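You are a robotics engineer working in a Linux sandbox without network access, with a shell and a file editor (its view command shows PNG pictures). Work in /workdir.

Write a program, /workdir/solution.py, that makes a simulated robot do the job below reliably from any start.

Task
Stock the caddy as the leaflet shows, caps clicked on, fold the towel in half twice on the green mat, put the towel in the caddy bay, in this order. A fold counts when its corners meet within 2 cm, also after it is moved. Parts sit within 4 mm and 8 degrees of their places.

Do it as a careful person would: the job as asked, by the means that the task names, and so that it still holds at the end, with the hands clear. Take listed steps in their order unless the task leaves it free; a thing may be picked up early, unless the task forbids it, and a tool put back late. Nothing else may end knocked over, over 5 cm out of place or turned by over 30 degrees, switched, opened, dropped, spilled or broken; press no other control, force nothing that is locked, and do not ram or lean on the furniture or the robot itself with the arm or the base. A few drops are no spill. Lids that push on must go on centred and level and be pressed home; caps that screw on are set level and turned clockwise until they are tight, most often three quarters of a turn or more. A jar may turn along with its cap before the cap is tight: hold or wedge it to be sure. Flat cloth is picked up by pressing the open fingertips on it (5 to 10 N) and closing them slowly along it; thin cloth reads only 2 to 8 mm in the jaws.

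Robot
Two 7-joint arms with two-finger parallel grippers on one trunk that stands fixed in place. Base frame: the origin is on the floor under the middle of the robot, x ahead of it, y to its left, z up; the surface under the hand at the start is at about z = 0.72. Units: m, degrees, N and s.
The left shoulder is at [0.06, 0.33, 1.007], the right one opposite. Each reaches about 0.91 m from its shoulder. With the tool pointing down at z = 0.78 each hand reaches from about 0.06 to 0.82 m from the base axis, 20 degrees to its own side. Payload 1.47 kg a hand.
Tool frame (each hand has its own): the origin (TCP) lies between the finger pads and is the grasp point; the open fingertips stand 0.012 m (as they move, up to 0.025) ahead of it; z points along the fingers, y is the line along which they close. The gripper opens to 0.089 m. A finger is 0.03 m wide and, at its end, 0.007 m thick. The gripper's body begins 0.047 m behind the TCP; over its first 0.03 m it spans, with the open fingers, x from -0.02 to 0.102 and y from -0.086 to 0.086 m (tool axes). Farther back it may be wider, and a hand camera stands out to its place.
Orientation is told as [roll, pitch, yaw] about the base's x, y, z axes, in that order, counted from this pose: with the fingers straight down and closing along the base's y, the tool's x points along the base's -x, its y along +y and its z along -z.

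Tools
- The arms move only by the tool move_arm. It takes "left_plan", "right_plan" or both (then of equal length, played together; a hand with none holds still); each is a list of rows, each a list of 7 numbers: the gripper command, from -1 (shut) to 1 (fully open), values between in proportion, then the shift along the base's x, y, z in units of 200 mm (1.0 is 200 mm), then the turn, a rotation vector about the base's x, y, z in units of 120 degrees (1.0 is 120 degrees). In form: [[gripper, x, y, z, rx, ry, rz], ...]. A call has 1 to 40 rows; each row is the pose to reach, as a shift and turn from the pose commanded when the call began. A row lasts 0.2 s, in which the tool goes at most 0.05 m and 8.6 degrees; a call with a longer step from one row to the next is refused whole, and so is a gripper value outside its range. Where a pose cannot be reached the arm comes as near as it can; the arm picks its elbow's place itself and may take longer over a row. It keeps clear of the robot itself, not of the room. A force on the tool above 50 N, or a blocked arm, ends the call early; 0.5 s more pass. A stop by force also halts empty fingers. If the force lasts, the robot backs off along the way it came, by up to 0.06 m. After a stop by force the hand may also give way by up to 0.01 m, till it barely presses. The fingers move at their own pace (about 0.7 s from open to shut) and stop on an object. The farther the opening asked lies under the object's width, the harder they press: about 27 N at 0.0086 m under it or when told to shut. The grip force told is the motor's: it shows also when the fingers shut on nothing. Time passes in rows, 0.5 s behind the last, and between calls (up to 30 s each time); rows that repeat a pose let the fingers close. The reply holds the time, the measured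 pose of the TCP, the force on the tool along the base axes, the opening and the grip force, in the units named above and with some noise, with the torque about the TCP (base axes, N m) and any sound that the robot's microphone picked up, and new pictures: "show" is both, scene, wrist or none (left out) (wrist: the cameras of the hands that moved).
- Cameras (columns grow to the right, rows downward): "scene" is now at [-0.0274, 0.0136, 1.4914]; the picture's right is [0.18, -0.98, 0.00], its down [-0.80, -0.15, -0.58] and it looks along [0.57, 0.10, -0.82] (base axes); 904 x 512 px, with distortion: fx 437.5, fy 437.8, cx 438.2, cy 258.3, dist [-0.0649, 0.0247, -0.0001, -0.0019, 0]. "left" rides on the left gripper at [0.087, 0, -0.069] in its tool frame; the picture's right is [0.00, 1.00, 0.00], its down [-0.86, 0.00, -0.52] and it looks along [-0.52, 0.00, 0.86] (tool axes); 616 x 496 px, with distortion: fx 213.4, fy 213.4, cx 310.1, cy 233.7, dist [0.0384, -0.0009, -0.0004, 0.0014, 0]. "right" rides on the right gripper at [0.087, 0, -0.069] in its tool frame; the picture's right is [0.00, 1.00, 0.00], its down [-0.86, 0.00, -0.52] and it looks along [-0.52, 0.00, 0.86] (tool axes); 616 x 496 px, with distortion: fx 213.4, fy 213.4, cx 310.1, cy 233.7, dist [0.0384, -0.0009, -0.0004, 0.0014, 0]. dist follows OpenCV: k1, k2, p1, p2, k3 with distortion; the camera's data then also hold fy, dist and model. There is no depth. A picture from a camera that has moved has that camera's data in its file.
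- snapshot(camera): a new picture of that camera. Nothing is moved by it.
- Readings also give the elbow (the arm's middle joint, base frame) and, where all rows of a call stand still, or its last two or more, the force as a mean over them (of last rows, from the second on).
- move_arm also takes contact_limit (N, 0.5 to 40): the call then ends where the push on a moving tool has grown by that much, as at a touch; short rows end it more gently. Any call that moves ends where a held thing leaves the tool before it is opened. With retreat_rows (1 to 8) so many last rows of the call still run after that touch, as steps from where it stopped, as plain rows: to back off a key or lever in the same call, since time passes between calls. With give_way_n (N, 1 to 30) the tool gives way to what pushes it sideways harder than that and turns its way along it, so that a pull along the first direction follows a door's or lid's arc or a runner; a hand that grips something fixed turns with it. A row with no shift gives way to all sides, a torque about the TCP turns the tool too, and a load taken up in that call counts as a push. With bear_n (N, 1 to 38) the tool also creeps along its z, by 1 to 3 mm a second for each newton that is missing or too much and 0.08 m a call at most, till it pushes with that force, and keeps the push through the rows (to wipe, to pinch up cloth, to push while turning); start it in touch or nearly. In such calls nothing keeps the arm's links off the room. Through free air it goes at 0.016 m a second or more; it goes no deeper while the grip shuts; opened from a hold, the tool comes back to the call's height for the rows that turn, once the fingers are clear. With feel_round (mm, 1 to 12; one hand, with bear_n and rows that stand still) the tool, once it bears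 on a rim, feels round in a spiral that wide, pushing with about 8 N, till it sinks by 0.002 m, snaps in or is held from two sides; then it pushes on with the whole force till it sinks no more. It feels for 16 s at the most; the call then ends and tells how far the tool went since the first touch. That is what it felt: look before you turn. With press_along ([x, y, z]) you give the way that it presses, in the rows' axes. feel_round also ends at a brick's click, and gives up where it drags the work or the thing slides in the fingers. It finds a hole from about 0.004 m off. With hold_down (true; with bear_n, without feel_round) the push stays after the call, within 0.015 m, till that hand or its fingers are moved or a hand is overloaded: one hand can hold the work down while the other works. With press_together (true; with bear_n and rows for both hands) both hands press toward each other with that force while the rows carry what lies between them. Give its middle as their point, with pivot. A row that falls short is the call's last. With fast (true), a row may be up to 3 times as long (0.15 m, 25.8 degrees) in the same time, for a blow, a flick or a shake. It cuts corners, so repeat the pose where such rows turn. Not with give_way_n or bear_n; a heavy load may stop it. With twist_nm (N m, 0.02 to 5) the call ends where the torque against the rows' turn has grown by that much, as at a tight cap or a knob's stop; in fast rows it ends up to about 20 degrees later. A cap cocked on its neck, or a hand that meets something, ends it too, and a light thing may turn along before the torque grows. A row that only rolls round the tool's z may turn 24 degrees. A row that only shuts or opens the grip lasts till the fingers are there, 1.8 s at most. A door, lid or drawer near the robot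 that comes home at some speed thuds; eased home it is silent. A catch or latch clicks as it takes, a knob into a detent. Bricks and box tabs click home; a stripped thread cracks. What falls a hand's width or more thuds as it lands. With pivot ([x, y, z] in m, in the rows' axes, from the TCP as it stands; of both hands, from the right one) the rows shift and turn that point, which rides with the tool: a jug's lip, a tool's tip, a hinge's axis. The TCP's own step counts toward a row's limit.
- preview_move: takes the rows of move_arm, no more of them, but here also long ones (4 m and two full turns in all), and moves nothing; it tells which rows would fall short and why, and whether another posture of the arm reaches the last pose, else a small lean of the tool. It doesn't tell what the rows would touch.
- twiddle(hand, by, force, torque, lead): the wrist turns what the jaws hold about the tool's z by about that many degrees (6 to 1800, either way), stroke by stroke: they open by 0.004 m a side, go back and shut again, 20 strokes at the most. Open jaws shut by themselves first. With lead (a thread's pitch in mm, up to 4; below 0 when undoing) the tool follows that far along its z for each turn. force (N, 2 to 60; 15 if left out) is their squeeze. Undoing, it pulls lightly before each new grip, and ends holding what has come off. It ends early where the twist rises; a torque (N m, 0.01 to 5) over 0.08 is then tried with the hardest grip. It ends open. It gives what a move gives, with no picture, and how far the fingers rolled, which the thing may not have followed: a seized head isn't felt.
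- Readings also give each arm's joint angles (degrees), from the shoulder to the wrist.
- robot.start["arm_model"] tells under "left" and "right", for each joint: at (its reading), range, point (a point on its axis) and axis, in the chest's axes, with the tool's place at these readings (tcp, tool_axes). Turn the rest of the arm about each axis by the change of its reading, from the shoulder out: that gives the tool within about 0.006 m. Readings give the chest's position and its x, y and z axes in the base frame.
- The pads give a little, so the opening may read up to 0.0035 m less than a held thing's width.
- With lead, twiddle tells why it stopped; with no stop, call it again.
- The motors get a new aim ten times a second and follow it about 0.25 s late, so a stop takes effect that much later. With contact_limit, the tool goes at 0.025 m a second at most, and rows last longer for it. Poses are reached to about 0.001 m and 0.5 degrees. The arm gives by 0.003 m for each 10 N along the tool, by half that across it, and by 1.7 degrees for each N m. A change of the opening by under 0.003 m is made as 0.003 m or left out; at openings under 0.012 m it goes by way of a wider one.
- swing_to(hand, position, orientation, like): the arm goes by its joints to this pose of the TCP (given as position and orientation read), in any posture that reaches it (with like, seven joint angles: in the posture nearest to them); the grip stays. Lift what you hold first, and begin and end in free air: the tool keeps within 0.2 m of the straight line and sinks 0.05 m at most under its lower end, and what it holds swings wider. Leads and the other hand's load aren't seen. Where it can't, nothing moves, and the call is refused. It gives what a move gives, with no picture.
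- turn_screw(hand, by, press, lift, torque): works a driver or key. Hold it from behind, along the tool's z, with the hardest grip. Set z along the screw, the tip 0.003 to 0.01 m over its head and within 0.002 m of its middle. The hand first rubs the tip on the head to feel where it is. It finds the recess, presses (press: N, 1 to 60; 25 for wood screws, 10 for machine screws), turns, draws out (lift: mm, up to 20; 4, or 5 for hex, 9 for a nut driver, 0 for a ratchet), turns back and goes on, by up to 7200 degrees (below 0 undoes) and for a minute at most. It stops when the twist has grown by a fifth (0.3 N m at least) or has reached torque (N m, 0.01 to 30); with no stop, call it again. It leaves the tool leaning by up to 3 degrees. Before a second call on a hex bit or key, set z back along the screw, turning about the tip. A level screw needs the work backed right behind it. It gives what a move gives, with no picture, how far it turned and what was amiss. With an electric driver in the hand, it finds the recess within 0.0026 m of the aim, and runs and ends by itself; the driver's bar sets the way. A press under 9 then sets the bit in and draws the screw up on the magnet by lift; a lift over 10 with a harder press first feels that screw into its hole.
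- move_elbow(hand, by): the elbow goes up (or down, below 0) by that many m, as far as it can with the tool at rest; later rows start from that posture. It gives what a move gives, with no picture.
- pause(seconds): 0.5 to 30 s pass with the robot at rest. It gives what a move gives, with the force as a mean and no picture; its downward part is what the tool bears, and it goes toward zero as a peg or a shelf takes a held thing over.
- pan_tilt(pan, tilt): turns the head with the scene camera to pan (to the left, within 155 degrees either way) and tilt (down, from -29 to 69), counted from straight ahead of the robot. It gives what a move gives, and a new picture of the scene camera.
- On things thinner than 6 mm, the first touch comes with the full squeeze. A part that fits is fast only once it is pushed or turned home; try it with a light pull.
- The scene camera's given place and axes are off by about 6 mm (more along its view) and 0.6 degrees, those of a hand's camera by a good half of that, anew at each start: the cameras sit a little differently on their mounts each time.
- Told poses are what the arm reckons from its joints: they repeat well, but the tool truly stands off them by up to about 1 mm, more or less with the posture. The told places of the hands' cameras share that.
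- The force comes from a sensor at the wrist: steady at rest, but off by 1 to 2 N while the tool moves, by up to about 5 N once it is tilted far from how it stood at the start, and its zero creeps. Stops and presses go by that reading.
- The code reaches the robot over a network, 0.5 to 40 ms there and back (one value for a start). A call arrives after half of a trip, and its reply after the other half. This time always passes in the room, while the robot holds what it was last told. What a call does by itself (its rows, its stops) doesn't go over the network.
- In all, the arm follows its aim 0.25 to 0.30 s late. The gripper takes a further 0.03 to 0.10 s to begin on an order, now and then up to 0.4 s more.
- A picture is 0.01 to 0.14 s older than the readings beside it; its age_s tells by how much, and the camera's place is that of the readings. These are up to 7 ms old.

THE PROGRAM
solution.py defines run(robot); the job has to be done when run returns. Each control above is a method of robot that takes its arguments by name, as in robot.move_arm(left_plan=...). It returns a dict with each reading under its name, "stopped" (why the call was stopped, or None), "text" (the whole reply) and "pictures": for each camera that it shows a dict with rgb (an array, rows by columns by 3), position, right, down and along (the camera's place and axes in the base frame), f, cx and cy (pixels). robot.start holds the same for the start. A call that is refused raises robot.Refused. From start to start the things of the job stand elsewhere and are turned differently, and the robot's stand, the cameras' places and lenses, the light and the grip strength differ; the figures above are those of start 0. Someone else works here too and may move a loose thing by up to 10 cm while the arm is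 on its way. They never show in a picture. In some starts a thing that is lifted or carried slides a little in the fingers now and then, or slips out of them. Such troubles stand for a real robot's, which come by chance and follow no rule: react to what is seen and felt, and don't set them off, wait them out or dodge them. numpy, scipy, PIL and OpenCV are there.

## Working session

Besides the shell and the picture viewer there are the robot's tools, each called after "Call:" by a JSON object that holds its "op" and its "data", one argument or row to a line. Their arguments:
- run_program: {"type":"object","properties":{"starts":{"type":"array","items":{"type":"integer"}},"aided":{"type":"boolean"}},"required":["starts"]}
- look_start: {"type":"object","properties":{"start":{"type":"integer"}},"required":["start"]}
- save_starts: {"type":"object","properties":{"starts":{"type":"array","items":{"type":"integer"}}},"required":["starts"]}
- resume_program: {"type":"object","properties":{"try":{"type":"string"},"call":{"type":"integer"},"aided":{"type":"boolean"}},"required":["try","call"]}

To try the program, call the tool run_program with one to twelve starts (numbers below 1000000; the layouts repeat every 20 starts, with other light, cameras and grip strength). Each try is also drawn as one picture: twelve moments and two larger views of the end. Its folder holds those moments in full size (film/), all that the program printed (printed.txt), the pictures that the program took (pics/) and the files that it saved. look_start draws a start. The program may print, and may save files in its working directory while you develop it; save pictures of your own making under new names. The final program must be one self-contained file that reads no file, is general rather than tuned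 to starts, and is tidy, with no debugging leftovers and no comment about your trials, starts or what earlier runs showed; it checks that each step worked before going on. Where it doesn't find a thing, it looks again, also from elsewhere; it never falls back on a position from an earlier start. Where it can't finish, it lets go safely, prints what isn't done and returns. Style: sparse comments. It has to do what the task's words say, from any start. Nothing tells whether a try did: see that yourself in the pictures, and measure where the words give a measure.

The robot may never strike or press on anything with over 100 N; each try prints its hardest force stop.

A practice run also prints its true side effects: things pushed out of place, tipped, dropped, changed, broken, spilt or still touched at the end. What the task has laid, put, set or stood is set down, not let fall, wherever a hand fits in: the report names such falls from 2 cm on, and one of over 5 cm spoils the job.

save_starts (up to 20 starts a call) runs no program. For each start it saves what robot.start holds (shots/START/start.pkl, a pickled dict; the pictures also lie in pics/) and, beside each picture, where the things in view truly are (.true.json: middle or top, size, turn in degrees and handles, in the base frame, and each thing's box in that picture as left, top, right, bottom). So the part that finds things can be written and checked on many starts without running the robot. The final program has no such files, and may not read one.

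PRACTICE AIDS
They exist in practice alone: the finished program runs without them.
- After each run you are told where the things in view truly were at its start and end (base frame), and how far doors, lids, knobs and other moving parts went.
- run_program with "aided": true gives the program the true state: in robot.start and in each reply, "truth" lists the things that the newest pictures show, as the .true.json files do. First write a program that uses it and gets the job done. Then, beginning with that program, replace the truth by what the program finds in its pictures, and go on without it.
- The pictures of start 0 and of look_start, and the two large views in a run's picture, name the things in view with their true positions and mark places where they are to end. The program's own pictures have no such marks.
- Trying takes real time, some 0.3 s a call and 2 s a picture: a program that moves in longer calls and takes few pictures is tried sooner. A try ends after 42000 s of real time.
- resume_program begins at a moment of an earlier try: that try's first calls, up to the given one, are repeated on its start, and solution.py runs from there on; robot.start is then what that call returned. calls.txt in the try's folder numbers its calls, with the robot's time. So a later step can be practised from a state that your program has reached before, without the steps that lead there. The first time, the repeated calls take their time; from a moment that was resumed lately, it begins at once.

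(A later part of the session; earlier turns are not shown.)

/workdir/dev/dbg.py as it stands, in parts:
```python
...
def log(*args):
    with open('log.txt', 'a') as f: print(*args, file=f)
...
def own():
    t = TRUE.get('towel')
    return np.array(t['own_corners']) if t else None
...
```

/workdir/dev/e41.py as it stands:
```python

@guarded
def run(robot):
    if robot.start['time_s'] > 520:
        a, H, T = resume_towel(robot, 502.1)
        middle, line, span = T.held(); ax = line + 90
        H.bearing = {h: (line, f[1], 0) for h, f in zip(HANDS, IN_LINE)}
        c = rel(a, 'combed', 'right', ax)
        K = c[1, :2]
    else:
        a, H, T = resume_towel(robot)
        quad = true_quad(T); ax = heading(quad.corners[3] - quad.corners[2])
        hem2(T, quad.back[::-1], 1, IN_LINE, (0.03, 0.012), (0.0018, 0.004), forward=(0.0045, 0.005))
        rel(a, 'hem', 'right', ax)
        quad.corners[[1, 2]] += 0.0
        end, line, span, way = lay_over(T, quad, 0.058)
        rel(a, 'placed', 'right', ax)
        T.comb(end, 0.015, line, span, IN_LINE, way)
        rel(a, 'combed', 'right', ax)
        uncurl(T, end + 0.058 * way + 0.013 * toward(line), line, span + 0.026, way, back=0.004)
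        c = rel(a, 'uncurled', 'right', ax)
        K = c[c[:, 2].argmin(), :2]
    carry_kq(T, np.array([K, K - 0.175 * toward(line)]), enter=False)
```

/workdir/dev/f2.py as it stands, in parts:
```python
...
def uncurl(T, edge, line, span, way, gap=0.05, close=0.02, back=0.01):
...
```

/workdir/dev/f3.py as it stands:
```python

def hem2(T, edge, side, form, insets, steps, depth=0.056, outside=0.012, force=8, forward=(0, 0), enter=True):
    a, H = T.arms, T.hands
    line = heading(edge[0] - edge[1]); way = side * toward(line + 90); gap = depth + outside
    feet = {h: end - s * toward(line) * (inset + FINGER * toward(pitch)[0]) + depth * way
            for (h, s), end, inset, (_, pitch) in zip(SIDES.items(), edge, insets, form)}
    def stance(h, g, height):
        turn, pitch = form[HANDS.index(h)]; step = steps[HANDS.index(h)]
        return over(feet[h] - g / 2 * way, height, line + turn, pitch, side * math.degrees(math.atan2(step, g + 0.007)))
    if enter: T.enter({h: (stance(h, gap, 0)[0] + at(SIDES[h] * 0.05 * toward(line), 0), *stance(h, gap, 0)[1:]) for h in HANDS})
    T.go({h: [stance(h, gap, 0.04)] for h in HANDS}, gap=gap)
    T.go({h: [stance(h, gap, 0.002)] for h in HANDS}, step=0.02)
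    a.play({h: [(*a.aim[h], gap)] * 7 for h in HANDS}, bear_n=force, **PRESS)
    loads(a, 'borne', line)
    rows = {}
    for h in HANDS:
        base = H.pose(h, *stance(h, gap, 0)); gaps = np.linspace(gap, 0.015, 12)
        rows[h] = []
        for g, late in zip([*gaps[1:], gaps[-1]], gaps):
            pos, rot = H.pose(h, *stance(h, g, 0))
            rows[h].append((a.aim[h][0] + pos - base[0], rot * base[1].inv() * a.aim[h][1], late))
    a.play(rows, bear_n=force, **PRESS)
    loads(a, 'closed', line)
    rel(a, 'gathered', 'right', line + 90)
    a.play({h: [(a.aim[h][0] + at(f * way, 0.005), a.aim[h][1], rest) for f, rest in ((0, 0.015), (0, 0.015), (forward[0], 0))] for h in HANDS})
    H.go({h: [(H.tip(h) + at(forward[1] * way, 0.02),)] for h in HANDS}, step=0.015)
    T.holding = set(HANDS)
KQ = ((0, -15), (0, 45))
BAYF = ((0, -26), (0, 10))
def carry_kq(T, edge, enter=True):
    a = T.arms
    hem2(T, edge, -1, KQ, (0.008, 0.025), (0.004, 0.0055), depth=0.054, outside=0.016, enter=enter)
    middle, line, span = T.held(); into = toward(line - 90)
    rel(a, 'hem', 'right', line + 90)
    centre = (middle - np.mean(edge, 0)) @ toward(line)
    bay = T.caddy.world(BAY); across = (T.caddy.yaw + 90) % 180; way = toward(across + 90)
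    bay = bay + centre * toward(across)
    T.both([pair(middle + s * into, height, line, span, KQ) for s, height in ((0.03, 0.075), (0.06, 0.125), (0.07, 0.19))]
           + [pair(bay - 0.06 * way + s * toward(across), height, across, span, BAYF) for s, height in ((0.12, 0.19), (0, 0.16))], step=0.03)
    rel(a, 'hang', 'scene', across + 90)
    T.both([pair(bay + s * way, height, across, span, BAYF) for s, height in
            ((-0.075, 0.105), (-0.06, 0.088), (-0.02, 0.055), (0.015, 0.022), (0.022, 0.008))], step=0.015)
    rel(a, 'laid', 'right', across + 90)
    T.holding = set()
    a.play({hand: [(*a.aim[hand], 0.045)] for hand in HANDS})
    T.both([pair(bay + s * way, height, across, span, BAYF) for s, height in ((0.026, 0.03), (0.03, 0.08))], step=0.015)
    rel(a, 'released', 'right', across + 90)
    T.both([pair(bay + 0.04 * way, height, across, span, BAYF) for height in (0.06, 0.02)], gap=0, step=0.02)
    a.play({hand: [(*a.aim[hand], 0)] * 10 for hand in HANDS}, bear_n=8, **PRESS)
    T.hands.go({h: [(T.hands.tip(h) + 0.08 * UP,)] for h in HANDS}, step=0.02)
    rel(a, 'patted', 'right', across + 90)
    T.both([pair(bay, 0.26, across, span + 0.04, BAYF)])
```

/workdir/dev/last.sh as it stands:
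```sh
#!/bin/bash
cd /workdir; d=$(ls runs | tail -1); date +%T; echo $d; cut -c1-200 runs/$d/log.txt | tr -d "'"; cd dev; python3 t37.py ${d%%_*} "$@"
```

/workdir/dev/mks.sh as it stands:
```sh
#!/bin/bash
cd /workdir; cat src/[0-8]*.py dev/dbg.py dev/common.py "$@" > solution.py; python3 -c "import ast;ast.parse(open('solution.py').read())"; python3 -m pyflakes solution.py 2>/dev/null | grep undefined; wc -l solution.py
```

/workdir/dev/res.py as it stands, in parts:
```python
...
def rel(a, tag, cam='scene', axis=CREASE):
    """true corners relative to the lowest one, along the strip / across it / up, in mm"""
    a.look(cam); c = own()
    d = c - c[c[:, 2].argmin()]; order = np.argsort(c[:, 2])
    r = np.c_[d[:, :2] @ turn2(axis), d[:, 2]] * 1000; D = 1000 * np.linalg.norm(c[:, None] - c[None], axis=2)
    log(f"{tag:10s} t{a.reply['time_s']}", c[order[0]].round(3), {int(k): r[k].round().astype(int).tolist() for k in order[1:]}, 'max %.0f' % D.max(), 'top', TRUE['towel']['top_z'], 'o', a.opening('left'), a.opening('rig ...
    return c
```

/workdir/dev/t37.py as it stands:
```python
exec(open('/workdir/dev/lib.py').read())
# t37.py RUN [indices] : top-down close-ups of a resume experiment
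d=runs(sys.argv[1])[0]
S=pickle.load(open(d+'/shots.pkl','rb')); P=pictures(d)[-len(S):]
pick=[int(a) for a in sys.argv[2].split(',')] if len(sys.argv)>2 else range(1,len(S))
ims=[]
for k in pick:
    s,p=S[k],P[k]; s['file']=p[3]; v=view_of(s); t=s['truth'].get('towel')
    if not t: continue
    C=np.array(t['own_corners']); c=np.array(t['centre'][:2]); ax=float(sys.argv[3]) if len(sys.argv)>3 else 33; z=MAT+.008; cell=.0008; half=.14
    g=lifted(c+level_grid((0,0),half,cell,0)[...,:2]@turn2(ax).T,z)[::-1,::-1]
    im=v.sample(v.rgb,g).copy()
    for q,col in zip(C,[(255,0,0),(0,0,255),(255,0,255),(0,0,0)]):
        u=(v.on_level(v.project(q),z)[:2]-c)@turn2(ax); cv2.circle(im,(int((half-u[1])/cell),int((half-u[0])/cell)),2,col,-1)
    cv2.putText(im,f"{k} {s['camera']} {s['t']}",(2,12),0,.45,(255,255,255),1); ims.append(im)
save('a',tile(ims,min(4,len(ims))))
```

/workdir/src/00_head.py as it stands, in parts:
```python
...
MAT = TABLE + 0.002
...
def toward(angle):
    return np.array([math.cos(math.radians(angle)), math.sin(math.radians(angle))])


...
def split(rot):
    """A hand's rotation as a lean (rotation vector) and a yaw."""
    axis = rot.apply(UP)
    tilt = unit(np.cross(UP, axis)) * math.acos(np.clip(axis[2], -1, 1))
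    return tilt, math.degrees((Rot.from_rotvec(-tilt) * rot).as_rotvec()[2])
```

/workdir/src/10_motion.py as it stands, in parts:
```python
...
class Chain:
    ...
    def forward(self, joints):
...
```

View /workdir/tmp/a.png

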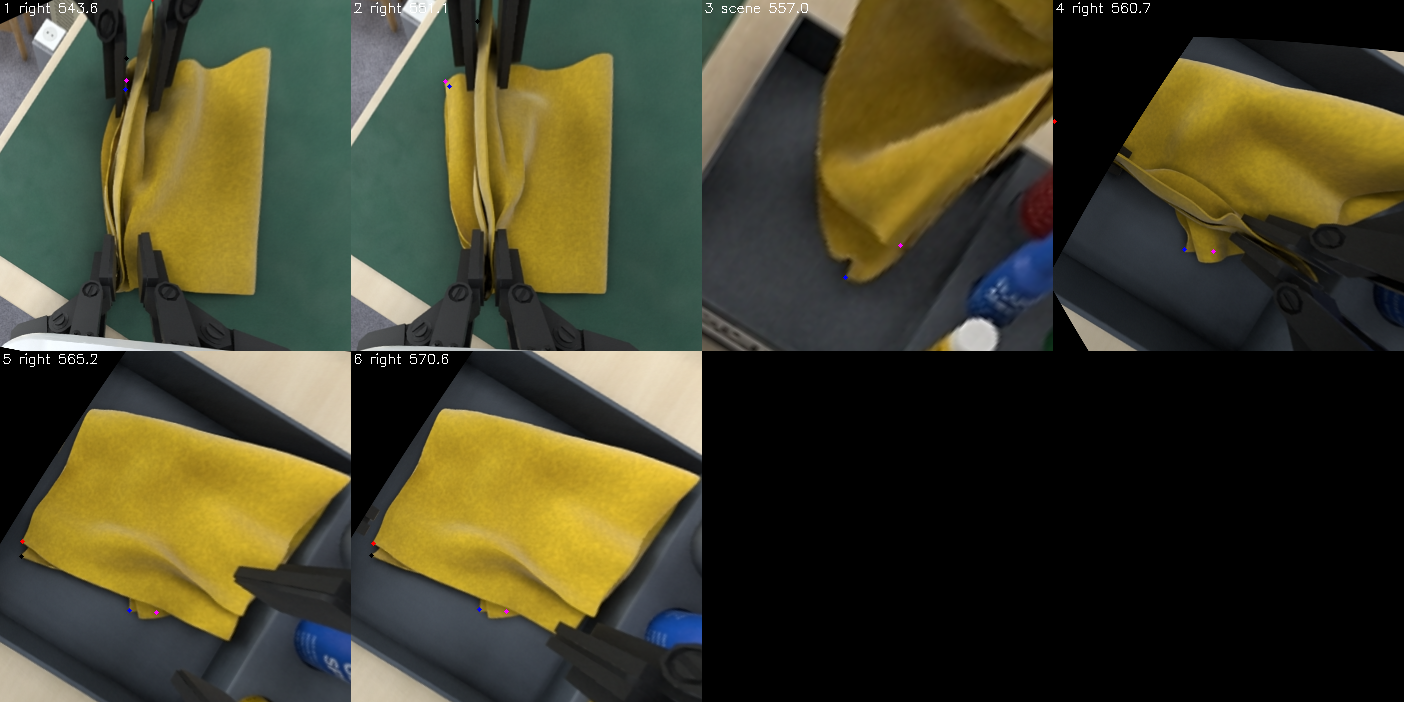

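View /workdir/runs/041_start202/film.png

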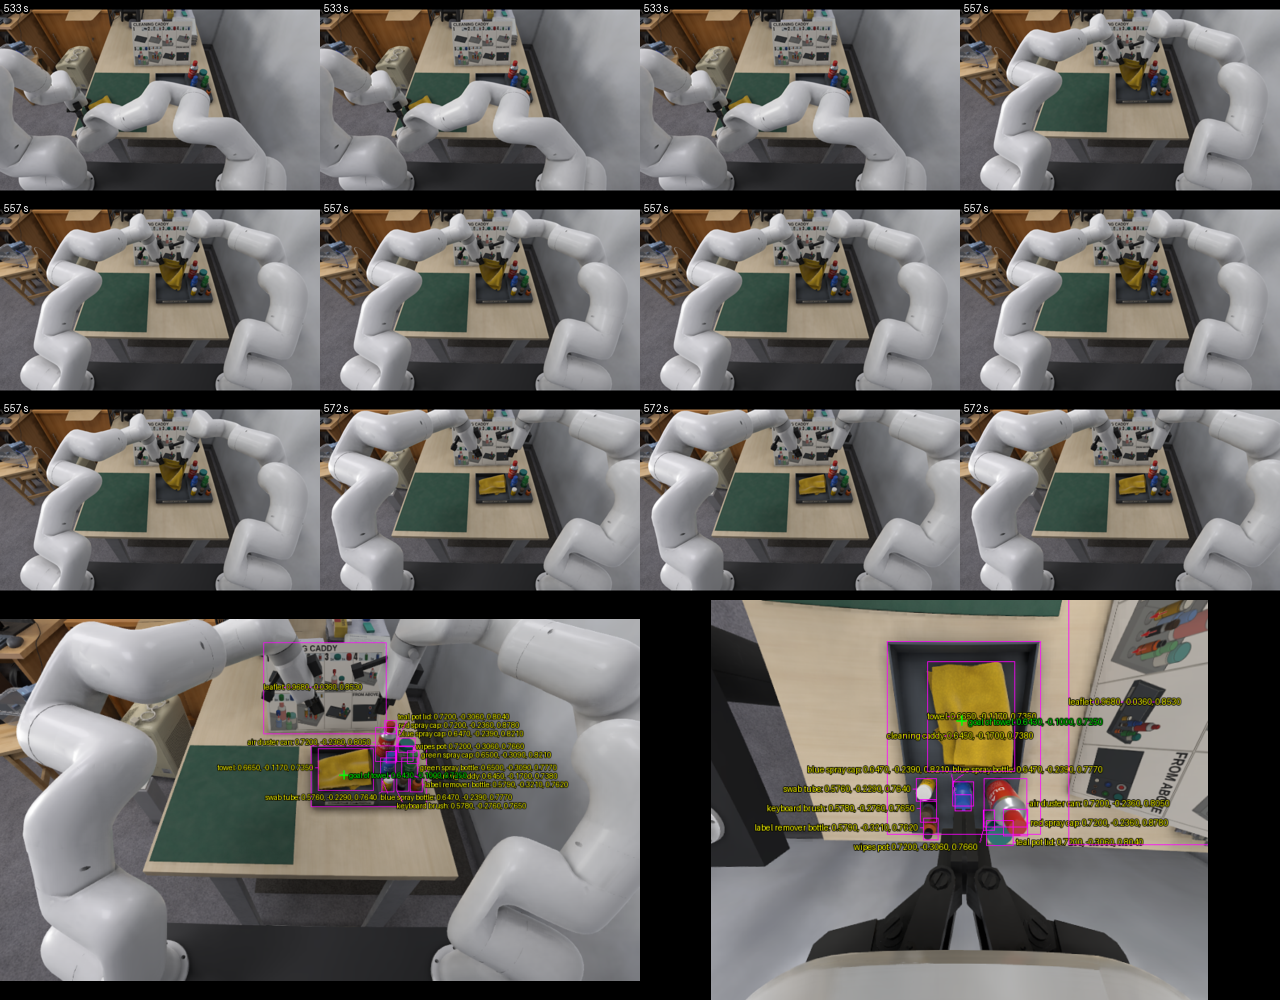

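```bash
cd /workdir
python3 - <<'EOF'
s=open('dev/f3.py').read()
s=s.replace("KQ = ((0, -15), (0, 45))","KQ = ((0, 0), (0, 45))")
s=s.replace("forward=(0, 0), enter=True):","forward=(0, 0), enter=True, rest=0.015):")
s=s.replace("gaps = np.linspace(gap, 0.015, 12)","gaps = np.linspace(gap, rest, 12)")
s=s.replace("a.aim[h][1], rest) for f, rest in ((0, 0.015), (0, 0.015), (forward[0], 0))]","a.aim[h][1], g) for f, g in ((0, rest), (0, rest), (forward[0], 0))]")
s=s.replace("(0.008, 0.025), (0.004, 0.0055), depth=0.054, outside=0.016, enter=enter)","(0.012, 0.025), (0.0035, 0.0055), depth=0.054, outside=0.016, enter=enter, rest=0.013)")
open('dev/f3.py','w').write(s)
s=open('dev/e41.py').read()
s=s.replace("""        uncurl(T, end + 0.058 * way + 0.013 * toward(line), line, span + 0.026, way, back=0.004)
        c = rel(a, 'uncurled', 'right', ax)
""","""        c = own(); tops = c[np.argsort(c[:, 2])[2:]]
        along = np.sort((tops[:, :2] - end) @ way + np.where(tops[:, 2] - MAT > 0.008, 0.003, 0))[::-1]
        log('tops', along.round(4))
        for s in (along if along[0] - along[1] > 0.005 else along[:1]):
            uncurl(T, end + s * way + 0.015 * toward(line), line, span + 0.03, way, back=0.007)
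            c = rel(a, 'uncurled', 'right', ax)
""")
open('dev/e41.py','w').write(s)
EOF
dev/mks.sh dev/res.py dev/f2.py dev/f3.py dev/e41.py && python3 dev/mock3.py 300 | cut -c1-180
```

```text
2097 solution.py
 max 298 top 0.74 o 0.003 0.003
released   t561.9000000000005 [0.653 0.178 0.723] {1: [158, -252, 0], 2: [155, -252, 2], 3: [0, 1, 2]} max 298 top 0.74 o 0.045 0.045
patted     t567.0000000000005 [0.653 0.178 0.723] {1: [158, -252, 0], 2: [155, -252, 2], 3: [0, 1, 2]} max 298 top 0.74 o 0.003 0.003

time 66.40000000000043
```

Call:
{"op": "resume_program", "data": {
  "try": "035_start202",
  "call": 274,
  "aided": true
}}

```text
start 202: the program ran to its end; ended at 581 s after 55 calls; force stops 0; side effects: none; picture: runs/042_start202/film.png
truly, at the start (base frame, m): cleaning caddy middle [0.645, -0.17, 0.738], turned -88.0 degrees; air duster can middle [0.42, 0.004, 0.8], turned -12.0 degrees; wipes pot middle [0.436, -0.22, 0.761], turned 5.0 degrees; blue spray bottle middle [0.393, -0.152, 0.772], turned -2.0 degrees; green spray bottle middle [0.479, -0.127, 0.772], turned -2.0 degrees; swab tube middle [0.351, -0.301, 0.759], turned 92.0 degrees; keyboard brush middle [0.384, -0.356, 0.76], turned -135.0 degrees; label remover bottle middle [0.39, -0.065, 0.757], turned 38.0 degrees; blue spray cap middle [0.34, -0.101, 0.733], turned 177.0 degrees; green spray cap middle [0.37, -0.242, 0.733], turned -146.0 degrees; red spray cap middle [0.327, -0.353, 0.733], turned -12.0 degrees; teal pot lid middle [0.472, -0.326, 0.728], turned -70.0 degrees; towel middle [0.505, 0.295, 0.74], its own corners [[0.535, 0.346, 0.723], [0.598, 0.261, 0.76], [0.581, 0.204, 0.723], [0.371, 0.29, 0.723]], 30% lying open; green mat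 top [0.56, 0.25, 0.722], turned -90.0 degrees; caddy bay top [0.643, -0.1, 0.725], turned -88.0 degrees
truly, at the end (base frame, m): cleaning caddy middle [0.645, -0.17, 0.738], turned -88.0 degrees; air duster can middle [0.72, -0.236, 0.805], turned -12.0 degrees; wipes pot middle [0.72, -0.306, 0.766], turned 4.0 degrees; blue spray bottle middle [0.647, -0.239, 0.777], turned -1.0 degrees; green spray bottle middle [0.65, -0.309, 0.777], turned -3.0 degrees; swab tube middle [0.576, -0.229, 0.764], turned 107.0 degrees; keyboard brush middle [0.578, -0.276, 0.765], turned -135.0 degrees; label remover bottle middle [0.579, -0.321, 0.762], turned 38.0 degrees; blue spray cap middle [0.647, -0.239, 0.821], turned 178.0 degrees; green spray cap middle [0.65, -0.309, 0.821], turned -149.0 degrees; red spray cap middle [0.72, -0.236, 0.878], turned 63.0 degrees; teal pot lid middle [0.72, -0.306, 0.804], turned -70.0 degrees; towel middle [0.652, -0.092, 0.731], its own corners [[0.59, -0.012, 0.73], [0.598, -0.012, 0.726], [0.596, -0.001, 0.726], [0.571, -0.018, 0.736]], 25% lying open; green mat top [0.56, 0.25, 0.722], turned -90.0 degrees; caddy bay top [0.643, -0.1, 0.725], turned -88.0 degrees; leaflet middle [0.968, -0.036, 0.853], turned -87.0 degrees
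```

```bash
cd /workdir && dev/last.sh
```

```text
19:02:07
042_start202
   true [[0.653, 0.178, 0.723], [0.487, 0.425, 0.723], [0.49, 0.425, 0.725], [0.653, 0.177, 0.725]] open 0.51 top 0.74 DIST [2, 4, 296, 297, 298, 298]
    borne [(l, z 0.9, F, 8.7, M 0.09, 0.0691), (r, z 10.8, F, 8.5, M -0.33, 0.0691)]
    closed [(l, z 1.4, F, 7.8, M 0.02, 0.0157), (r, z 11.7, F, 7.6, M -0.20, 0.0152)]
gathered   t516.9 [0.488 0.425 0.723] {2: [-5, -4, 2], 3: [-267, 1, 7], 0: [-264, 14, 15]} max 267 top 0.747 o 0.0157 0.0152
hem        t520.2 [0.488 0.425 0.723] {2: [-8, -8, 1], 3: [-246, 5, 23], 0: [-242, 17, 33]} max 247 top 0.766 o 0.0045 0.0091
placed     t524.3 [0.488 0.425 0.723] {2: [-8, -8, 1], 3: [-65, 6, 19], 0: [-60, 17, 29]} max 69 top 0.762 o 0.0045 0.0091
combed     t529.6 [0.488 0.425 0.723] {2: [-8, -8, 1], 3: [19, 5, 8], 0: [-18, 16, 19]} max 40 top 0.757 o 0.0403 0.0403
tops [0.0804 0.0429]
    borne [(l, z 3.5, F, 5.0, M -0.23, 0.0509), (r, z 10.6, F, 7.0, M -0.24, 0.0509)]
pinched    t536.0 [0.49  0.42  0.723] {3: [8, 10, 0], 2: [-4, -9, 2], 0: [-14, 13, 9]} max 26 top 0.751 o 0.0296 0.0301
pinched    t537.8 [0.488 0.423 0.723] {3: [18, 9, 0], 2: [-7, -10, 2], 0: [-18, 11, 9]} max 37 top 0.744 o 0.0496 0.0499
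uncurled   t539.0 [0.488 0.423 0.723] {3: [19, 8, 0], 2: [-6, -11, 1], 0: [-12, 14, 15]} max 35 top 0.747 o 0.0496 0.0499
    borne [(l, z 4.4, F, 6.3, M -0.04, 0.0499), (r, z 11.6, F, 6.5, M -0.04, 0.0504)]
pinched    t545.0 [0.488 0.423 0.723] {0: [-37, 11, 2], 2: [-12, -11, 2], 3: [4, 3, 9]} max 43 top 0.744 o 0.0291 0.0296
pinched    t546.8 [0.488 0.423 0.723] {2: [-6, -11, 2], 0: [-21, 12, 4], 3: [22, 7, 6]} max 43 top 0.743 o 0.0499 0.0499
uncurled   t548.8 [0.488 0.423 0.723] {2: [-6, -11, 2], 3: [21, 9, 2], 0: [-16, 13, 12]} max 38 top 0.746 o 0.0499 0.0496
    borne [(l, z 2.8, F, 7.7, M 0.06, 0.0712), (r, z 10.9, F, 7.3, M 0.29, 0.0707)]
    closed [(l, z 3.1, F, 8.1, M 0.09, 0.0141), (r, z 12.2, F, 10.1, M 0.14, 0.0136)]
gathered   t556.9 [0.502 0.392 0.722] {1: [-7, 1, 6], 2: [-2, -13, 8], 0: [7, 4, 41]} max 42 top 0.772 o 0.0141 0.0136
hem        t560.0 [0.495 0.386 0.734] {1: [-10, -6, 17], 2: [-10, -20, 19], 0: [-2, 0, 66]} max 66 top 0.8 o 0.0072 0.0045
hang       t565.8 [ 0.686 -0.036  0.87 ] {2: [-10, -26, 9], 1: [-10, -14, 13], 0: [-17, -20, 62]} max 67 top 0.932 o 0.0067 0.0045
laid       t569.6 [ 0.604 -0.037  0.726] {2: [-13, -24, 6], 1: [-12, -12, 9], 0: [-19, -17, 58]} max 63 top 0.785 o 0.0067 0.0045
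released   t573.4 [ 0.6   -0.004  0.726] {3: [29, 16, 3], 1: [-3, 10, 4], 0: [11, 12, 16]} max 33 top 0.755 o 0.0448 0.0445
patted     t578.9 [ 0.598 -0.012  0.726] {2: [2, -11, 0], 0: [8, 0, 4], 3: [27, 5, 10]} max 32 top 0.748 o 0.0 0.0
```

View /workdir/tmp/a.png

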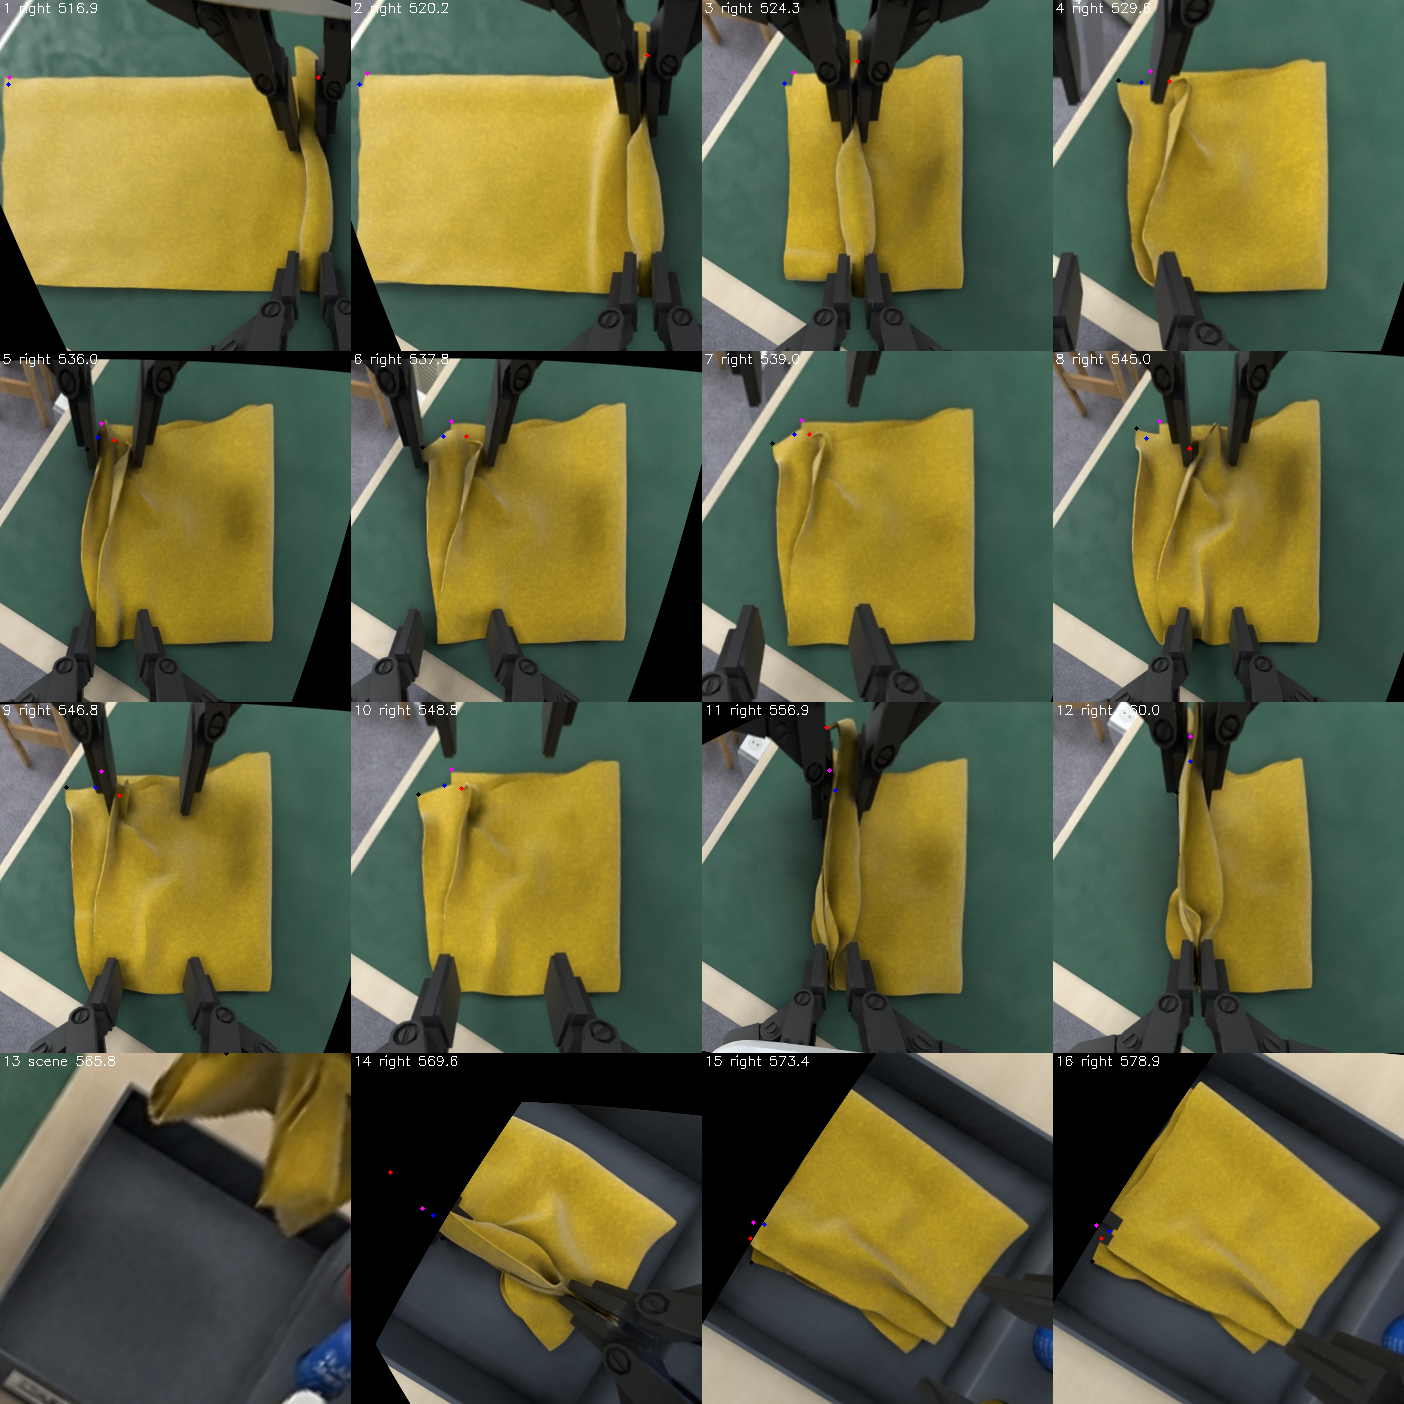

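```bash
cd /workdir; ls runs | grep -E "^0(19|2[0-9])"; cat dev/e23.py; cut -c1-220 runs/023_*/log.txt | tail -50; ls runs/023_*/pics | tail -30
```

```text
019_start2
020_start2
021_start2
022_start2
023_start2
024_start2
025_start2
026_start2
027_start2
028_start2
029_start2

HEM = 0.045
def pair(middle, line, span, height, pitch=(0, 45), roll=0):
    """line: direction from right to left hand; both noses along it. roll>0: fingers toward line+90"""
    return {h: (at(middle + side * toward(line) * span / 2, MAT + height + FINGER * abs(toward(p)[1])), line, p, roll) for h, side, p in zip(HANDS, (1, -1), pitch)}

def hem(T, ends, inward, inset=0.012, pitch=(0, 45), roll=5, gap=0.06, enter=True, depth=HEM):
    a, H = T.arms, T.hands
    line = heading(ends['left'] - ends['right'])
    way = inward * toward(line + 90)
    pts = {h: ends[h] - side * toward(line) * (inset + FINGER * toward(p)[0]) for h, side, p in zip(HANDS, (1, -1), pitch)}
    span = np.linalg.norm(pts['left'] - pts['right'])
    middle = (pts['left'] + pts['right']) / 2 + (depth - gap / 2) * way
    if enter:
        for h, st in pair(middle, line, span + 0.1, 0.2, pitch).items():
            H.enter(h, *st[:3])
    T.both([pair(middle, line, span, z, pitch, inward * roll) for z in (0.04, 0.004)], gap=gap, step=0.02)
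    press = {'bear_n': 5, 'press_along': [0, 0, -1]}
    a.play({h: [(*a.aim[h], gap)] * 5 for h in HANDS}, **press)
    for h in HANDS: brief(a, h, 'touch')
    a.play({h: [(a.aim[h][0] + at(way * (gap - g) / 2, 0), a.aim[h][1], g) for g in np.linspace(gap, 0.016, 10)[1:]] for h in HANDS}, **press)
    corners(a, 'right')
    a.play({h: [(a.aim[h][0] + 0.005 * UP, a.aim[h][1], g) for g in (0.016, 0.016, 0)] for h in HANDS})
    H.go({h: [(H.tip(h) + 0.02 * UP,)] for h in HANDS}, step=0.015)
    for h in HANDS: brief(a, h, 'up')
    corners(a, 'right')
    return (H.tip('left') + H.tip('right'))[:2] / 2, line, span

def quad(T, axis):
    points = T.seen()
    return [{h: cloth_tip(points, axis + 180 * k + (1 - 2 * k) * 45 * side)[0] for h, side in zip(HANDS, (1, -1))} for k in (0, 1)]

def clear_can(T):
    a, H = T.arms, T.hands
    H.enter('right', [0.42, 0.004, 0.95], 0)
    H.go({'right': [(np.array([0.42, 0.004, 0.815]),)]}, gap=0.085)
    H.go({'right': [(np.array([0.42, 0.004, 0.815]),)]}, gap=0.04)
    H.go({'right': [(np.array([0.42, 0.004, 0.95]),), (np.array([0.721, -0.2453, 0.95]),), (np.array([0.721, -0.2453, 0.86]),)]})
    H.go({'right': [(np.array([0.721, -0.2453, 0.821]),)]}, contact_limit=5)
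    H.go({'right': [(H.tip('right'),)]}, gap=0.085)
    H.go({'right': [(np.array([0.721, -0.2453, 0.97]),)]})

def comb(T, middle, line, span, way, pitch, height, reach, gap=0.04):
    a = T.arms
    a.play({h: [(*a.aim[h], gap)] for h in HANDS})
    T.both([pair(middle, line, span, height + 0.004, pitch), pair(middle + reach * way, line, span, height, pitch)], step=0.01)

def run(robot):
    a, T, H = start2(robot)
    line = heading(H.tip('left') - H.tip('right'))
    middle, span = (H.tip('left') + H.tip('right'))[:2] / 2, T.span()
    way = toward(line + 90)
    comb(T, middle, line, span, way, (0, 45), 0.015, 0.095)
    c = spread_of(a, 'combed', 'right')
    T.both([pair(middle + 0.095 * way, line, span, 0.06)], step=0.02, gap=0)
    spot = np.array([0.507, 0.405]) - 0.012 * way - 0.012 * toward(line)
    H.go({'left': [(at(spot, MAT + 0.05),), (at(spot, MAT + 0.01),)]}, step=0.02)
    a.play({'left': [(*a.aim['left'], 0)] * 15}, bear_n=18)
    brief(a, 'left', 'pat')
    spread_of(a, 'pat', 'right')
    H.go({'left': [(at(spot, MAT + 0.05),)]}, step=0.02)
    spread_of(a, 'patted', 'right')
    P = (-15, 20)
    T.both([pair(middle - 0.08 * way, line, span + 0.04, 0.08, P)], step=0.03, gap=0.06)
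    points = T.seen('right', middle - 0.03 * way, 0.16)
    ends = {h: cloth_tip(points, line + 90 + 45 * side)[0] for h, side in zip(HANDS, (1, -1))}
    log(ends)
    middle, line, span = hem(T, ends, 1, pitch=P, enter=False, roll=10)
    spread_of(a, 'held', 'right')
    way = toward(line + 90)
    bay = np.array([0.649, -0.106])
    Q = (-25, 0)
    T.both([pair(middle + 0.03 * way, line, span, 0.1, P), pair(middle + 0.05 * way, line, span, 0.2, P),
            pair(bay + [0.06, 0.12], 80, span, 0.2, Q), pair(bay + [0.1, 0], 90, span, 0.17, Q)], step=0.03)
    spread_of(a, 'hang')
    T.both([pair(bay + [u, 0], 90, span, z, Q) for u, z in ((0.1, 0.14), (0.07, 0.115), (0.01, 0.06), (-0.025, 0.022), (-0.04, 0.022))], step=0.015)
    spread_of(a, 'laid', 'right')
    a.play({h: [(*a.aim[h], 0.03)] for h in HANDS})
    spread_of(a, 'open', 'right')
    T.both([pair(bay + [-0.083, 0], 90, span, 0.019, Q)], step=0.01)
    spread_of(a, 'combed', 'right')
    T.both([pair(bay + [-0.08, 0], 90, span, 0.1, Q), pair(bay + [-0.1, 0.05], 90, span + 0.1, 0.25, Q)])
    spread_of(a, 'free', 'right')
    for h in HANDS: H.park(h)
    spread_of(a, 'parked')
{'left': (np.float64(0.2), np.float64(-0.2), np.float64(0.1)), 'right': (np.float64(-0.3), np.float64(29.8), np.float64(-0.2))}
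hang mean [0.448 0.245 0.764] rel [[-23, 8, 6], [21, -1, -24], [34, -13, -8], [-30, 5, 27]] max xy 66 3d 75 open 0.09 top 0.919 o 0.0033 0.0029
span 0.17638868904767008
taut mean [0.454 0.248 0.763] rel [[-19, 10, 4], [24, -1, -23], [25, -11, -7], [-32, 2, 26]] max xy 58 3d 74 open 0.08 top 0.917 o 0.0033 0.0029
laid mean [0.463 0.336 0.726] rel [[-6, 15, 6], [26, 25, 2], [13, 2, -3], [-34, -42, -3]] max xy 90 3d 90 open 0.27 top 0.757 o 0.0033 0.0029
   !! 229.9 ['right hand out of reach, approached as far as the arm can: row 7 (row 7: the arm would meet the other arm; short by 0.01 m and 4.0 degrees)'] [[74, 28, -10, 106, -37, 36, 95]]
right off mean [0.463 0.336 0.726] rel [[-6, 15, 6], [26, 25, 2], [13, 2, -3], [-34, -42, -3]] max xy 90 3d 90 open 0.28 top 0.757 o 0.0033 0.0196
   !! 230.6 ['right hand out of reach, approached as far as the arm can: row 1 (row 1: the arm would meet the other arm; short by 0.008 m and 2.0 degrees)'] [[74, 27, -10, 108, -38, 35, 94]]
hung by M mean [0.47  0.3   0.788] rel [[22, -1, -8], [8, -15, -3], [-26, -23, 8], [-4, 40, 4]] max xy 67 3d 67 open 0.12 top 1.003 o 0.0029 0.0196
   towel [[0.492, 0.299, 0.78], [0.478, 0.284, 0.785], [0.444, 0.276, 0.797], [0.466, 0.34, 0.792]] open 0.12 top 1.003 sides [0.05  0.021 0.037 0.068]
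relaid mean [0.448 0.29  0.728] rel [[1, 3, 2], [-15, -27, -4], [-32, -41, 5], [45, 66, -1]] max xy 132 3d 132 open 0.21 top 0.767 o 0.0029 0.0196
free mean [0.448 0.29  0.728] rel [[1, 4, 2], [-14, -27, -2], [-32, -42, -2], [46, 66, 1]] max xy 134 3d 134 open 0.22 top 0.768 o 0.02 0.0196
end mean [0.448 0.29  0.728] rel [[1, 4, 2], [-14, -27, -2], [-32, -42, -2], [46, 66, 1]] max xy 134 3d 134 open 0.22 top 0.768 o 0.02 0.0196
170_scene.json
170_scene.png
171_scene.json
171_scene.png
173_scene.json
173_scene.png
175_right.json
175_right.png
178_right.json
178_right.png
182_right.json
182_right.png
183_scene.json
183_scene.png
185_right.json
185_right.png
188_right.json
188_right.png
192_scene.json
192_scene.png
```

```bash
cd /workdir && cat runs/023_*/printed.txt | cut -c1-200 | tail -20; cd dev; cat sheet.py; python3 - <<'EOF'
import cv2,glob,numpy as np
fs=sorted(glob.glob('/workdir/runs/023_start2/pics/*.png'))[-14:]
ims=[]
for f in fs:
    im=cv2.imread(f)
    if 'scene' in f: im=im[60:420,150:600]
    im=cv2.resize(im,(350,282)); cv2.putText(im,f.split('/')[-1],(5,15),0,0.5,(255,255,255),1); ims.append(im)
while len(ims)%4: ims.append(ims[0]*0)
cv2.imwrite('/workdir/tmp/a.png',np.vstack([np.hstack(ims[i:i+4]) for i in range(0,len(ims),4)]))
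EOF
```

```text
#!/usr/bin/env python3
# usage: sheet.py runprefix cols scale regex [slice]   -> tmp/a.png ; all matching runs, one block of rows each
import sys,glob,re,os,cv2,numpy as np
pre,cols,sc,pat=sys.argv[1],int(sys.argv[2]),float(sys.argv[3]),sys.argv[4]
ims=[]
for d in sorted(glob.glob(f'/workdir/runs/{pre}*')):
    fs=[f for f in sorted(glob.glob(d+'/pics/*.png'))+[g for g in sorted(glob.glob(d+'/*.png')) if 'film' not in g] if re.search(pat,os.path.basename(f))]
    if len(sys.argv)>5: fs=eval('fs['+sys.argv[5]+']')
    for f in fs:
        im=cv2.imread(f); n=os.path.basename(f)[:-4]
        if n.endswith('scene') and im.shape[1]==904: im=cv2.resize(im[20:392,140:602],(616,496))
        im=cv2.resize(im,None,fx=sc,fy=sc,interpolation=cv2.INTER_AREA if sc<1 else cv2.INTER_CUBIC)
        cv2.putText(im,d.split('start')[-1]+':'+n,(4,14),0,0.45,(0,0,255),1); ims.append(im)
    while len(ims)%cols: ims.append(ims[0]*0)
H=max(i.shape[0] for i in ims);W=max(i.shape[1] for i in ims)
ims=[cv2.copyMakeBorder(i,0,H-i.shape[0],0,W-i.shape[1],0) for i in ims]
cv2.imwrite('/workdir/tmp/a.png',np.vstack([np.hstack(ims[k:k+cols]) for k in range(0,len(ims),cols)]))
print(len(ims))
```

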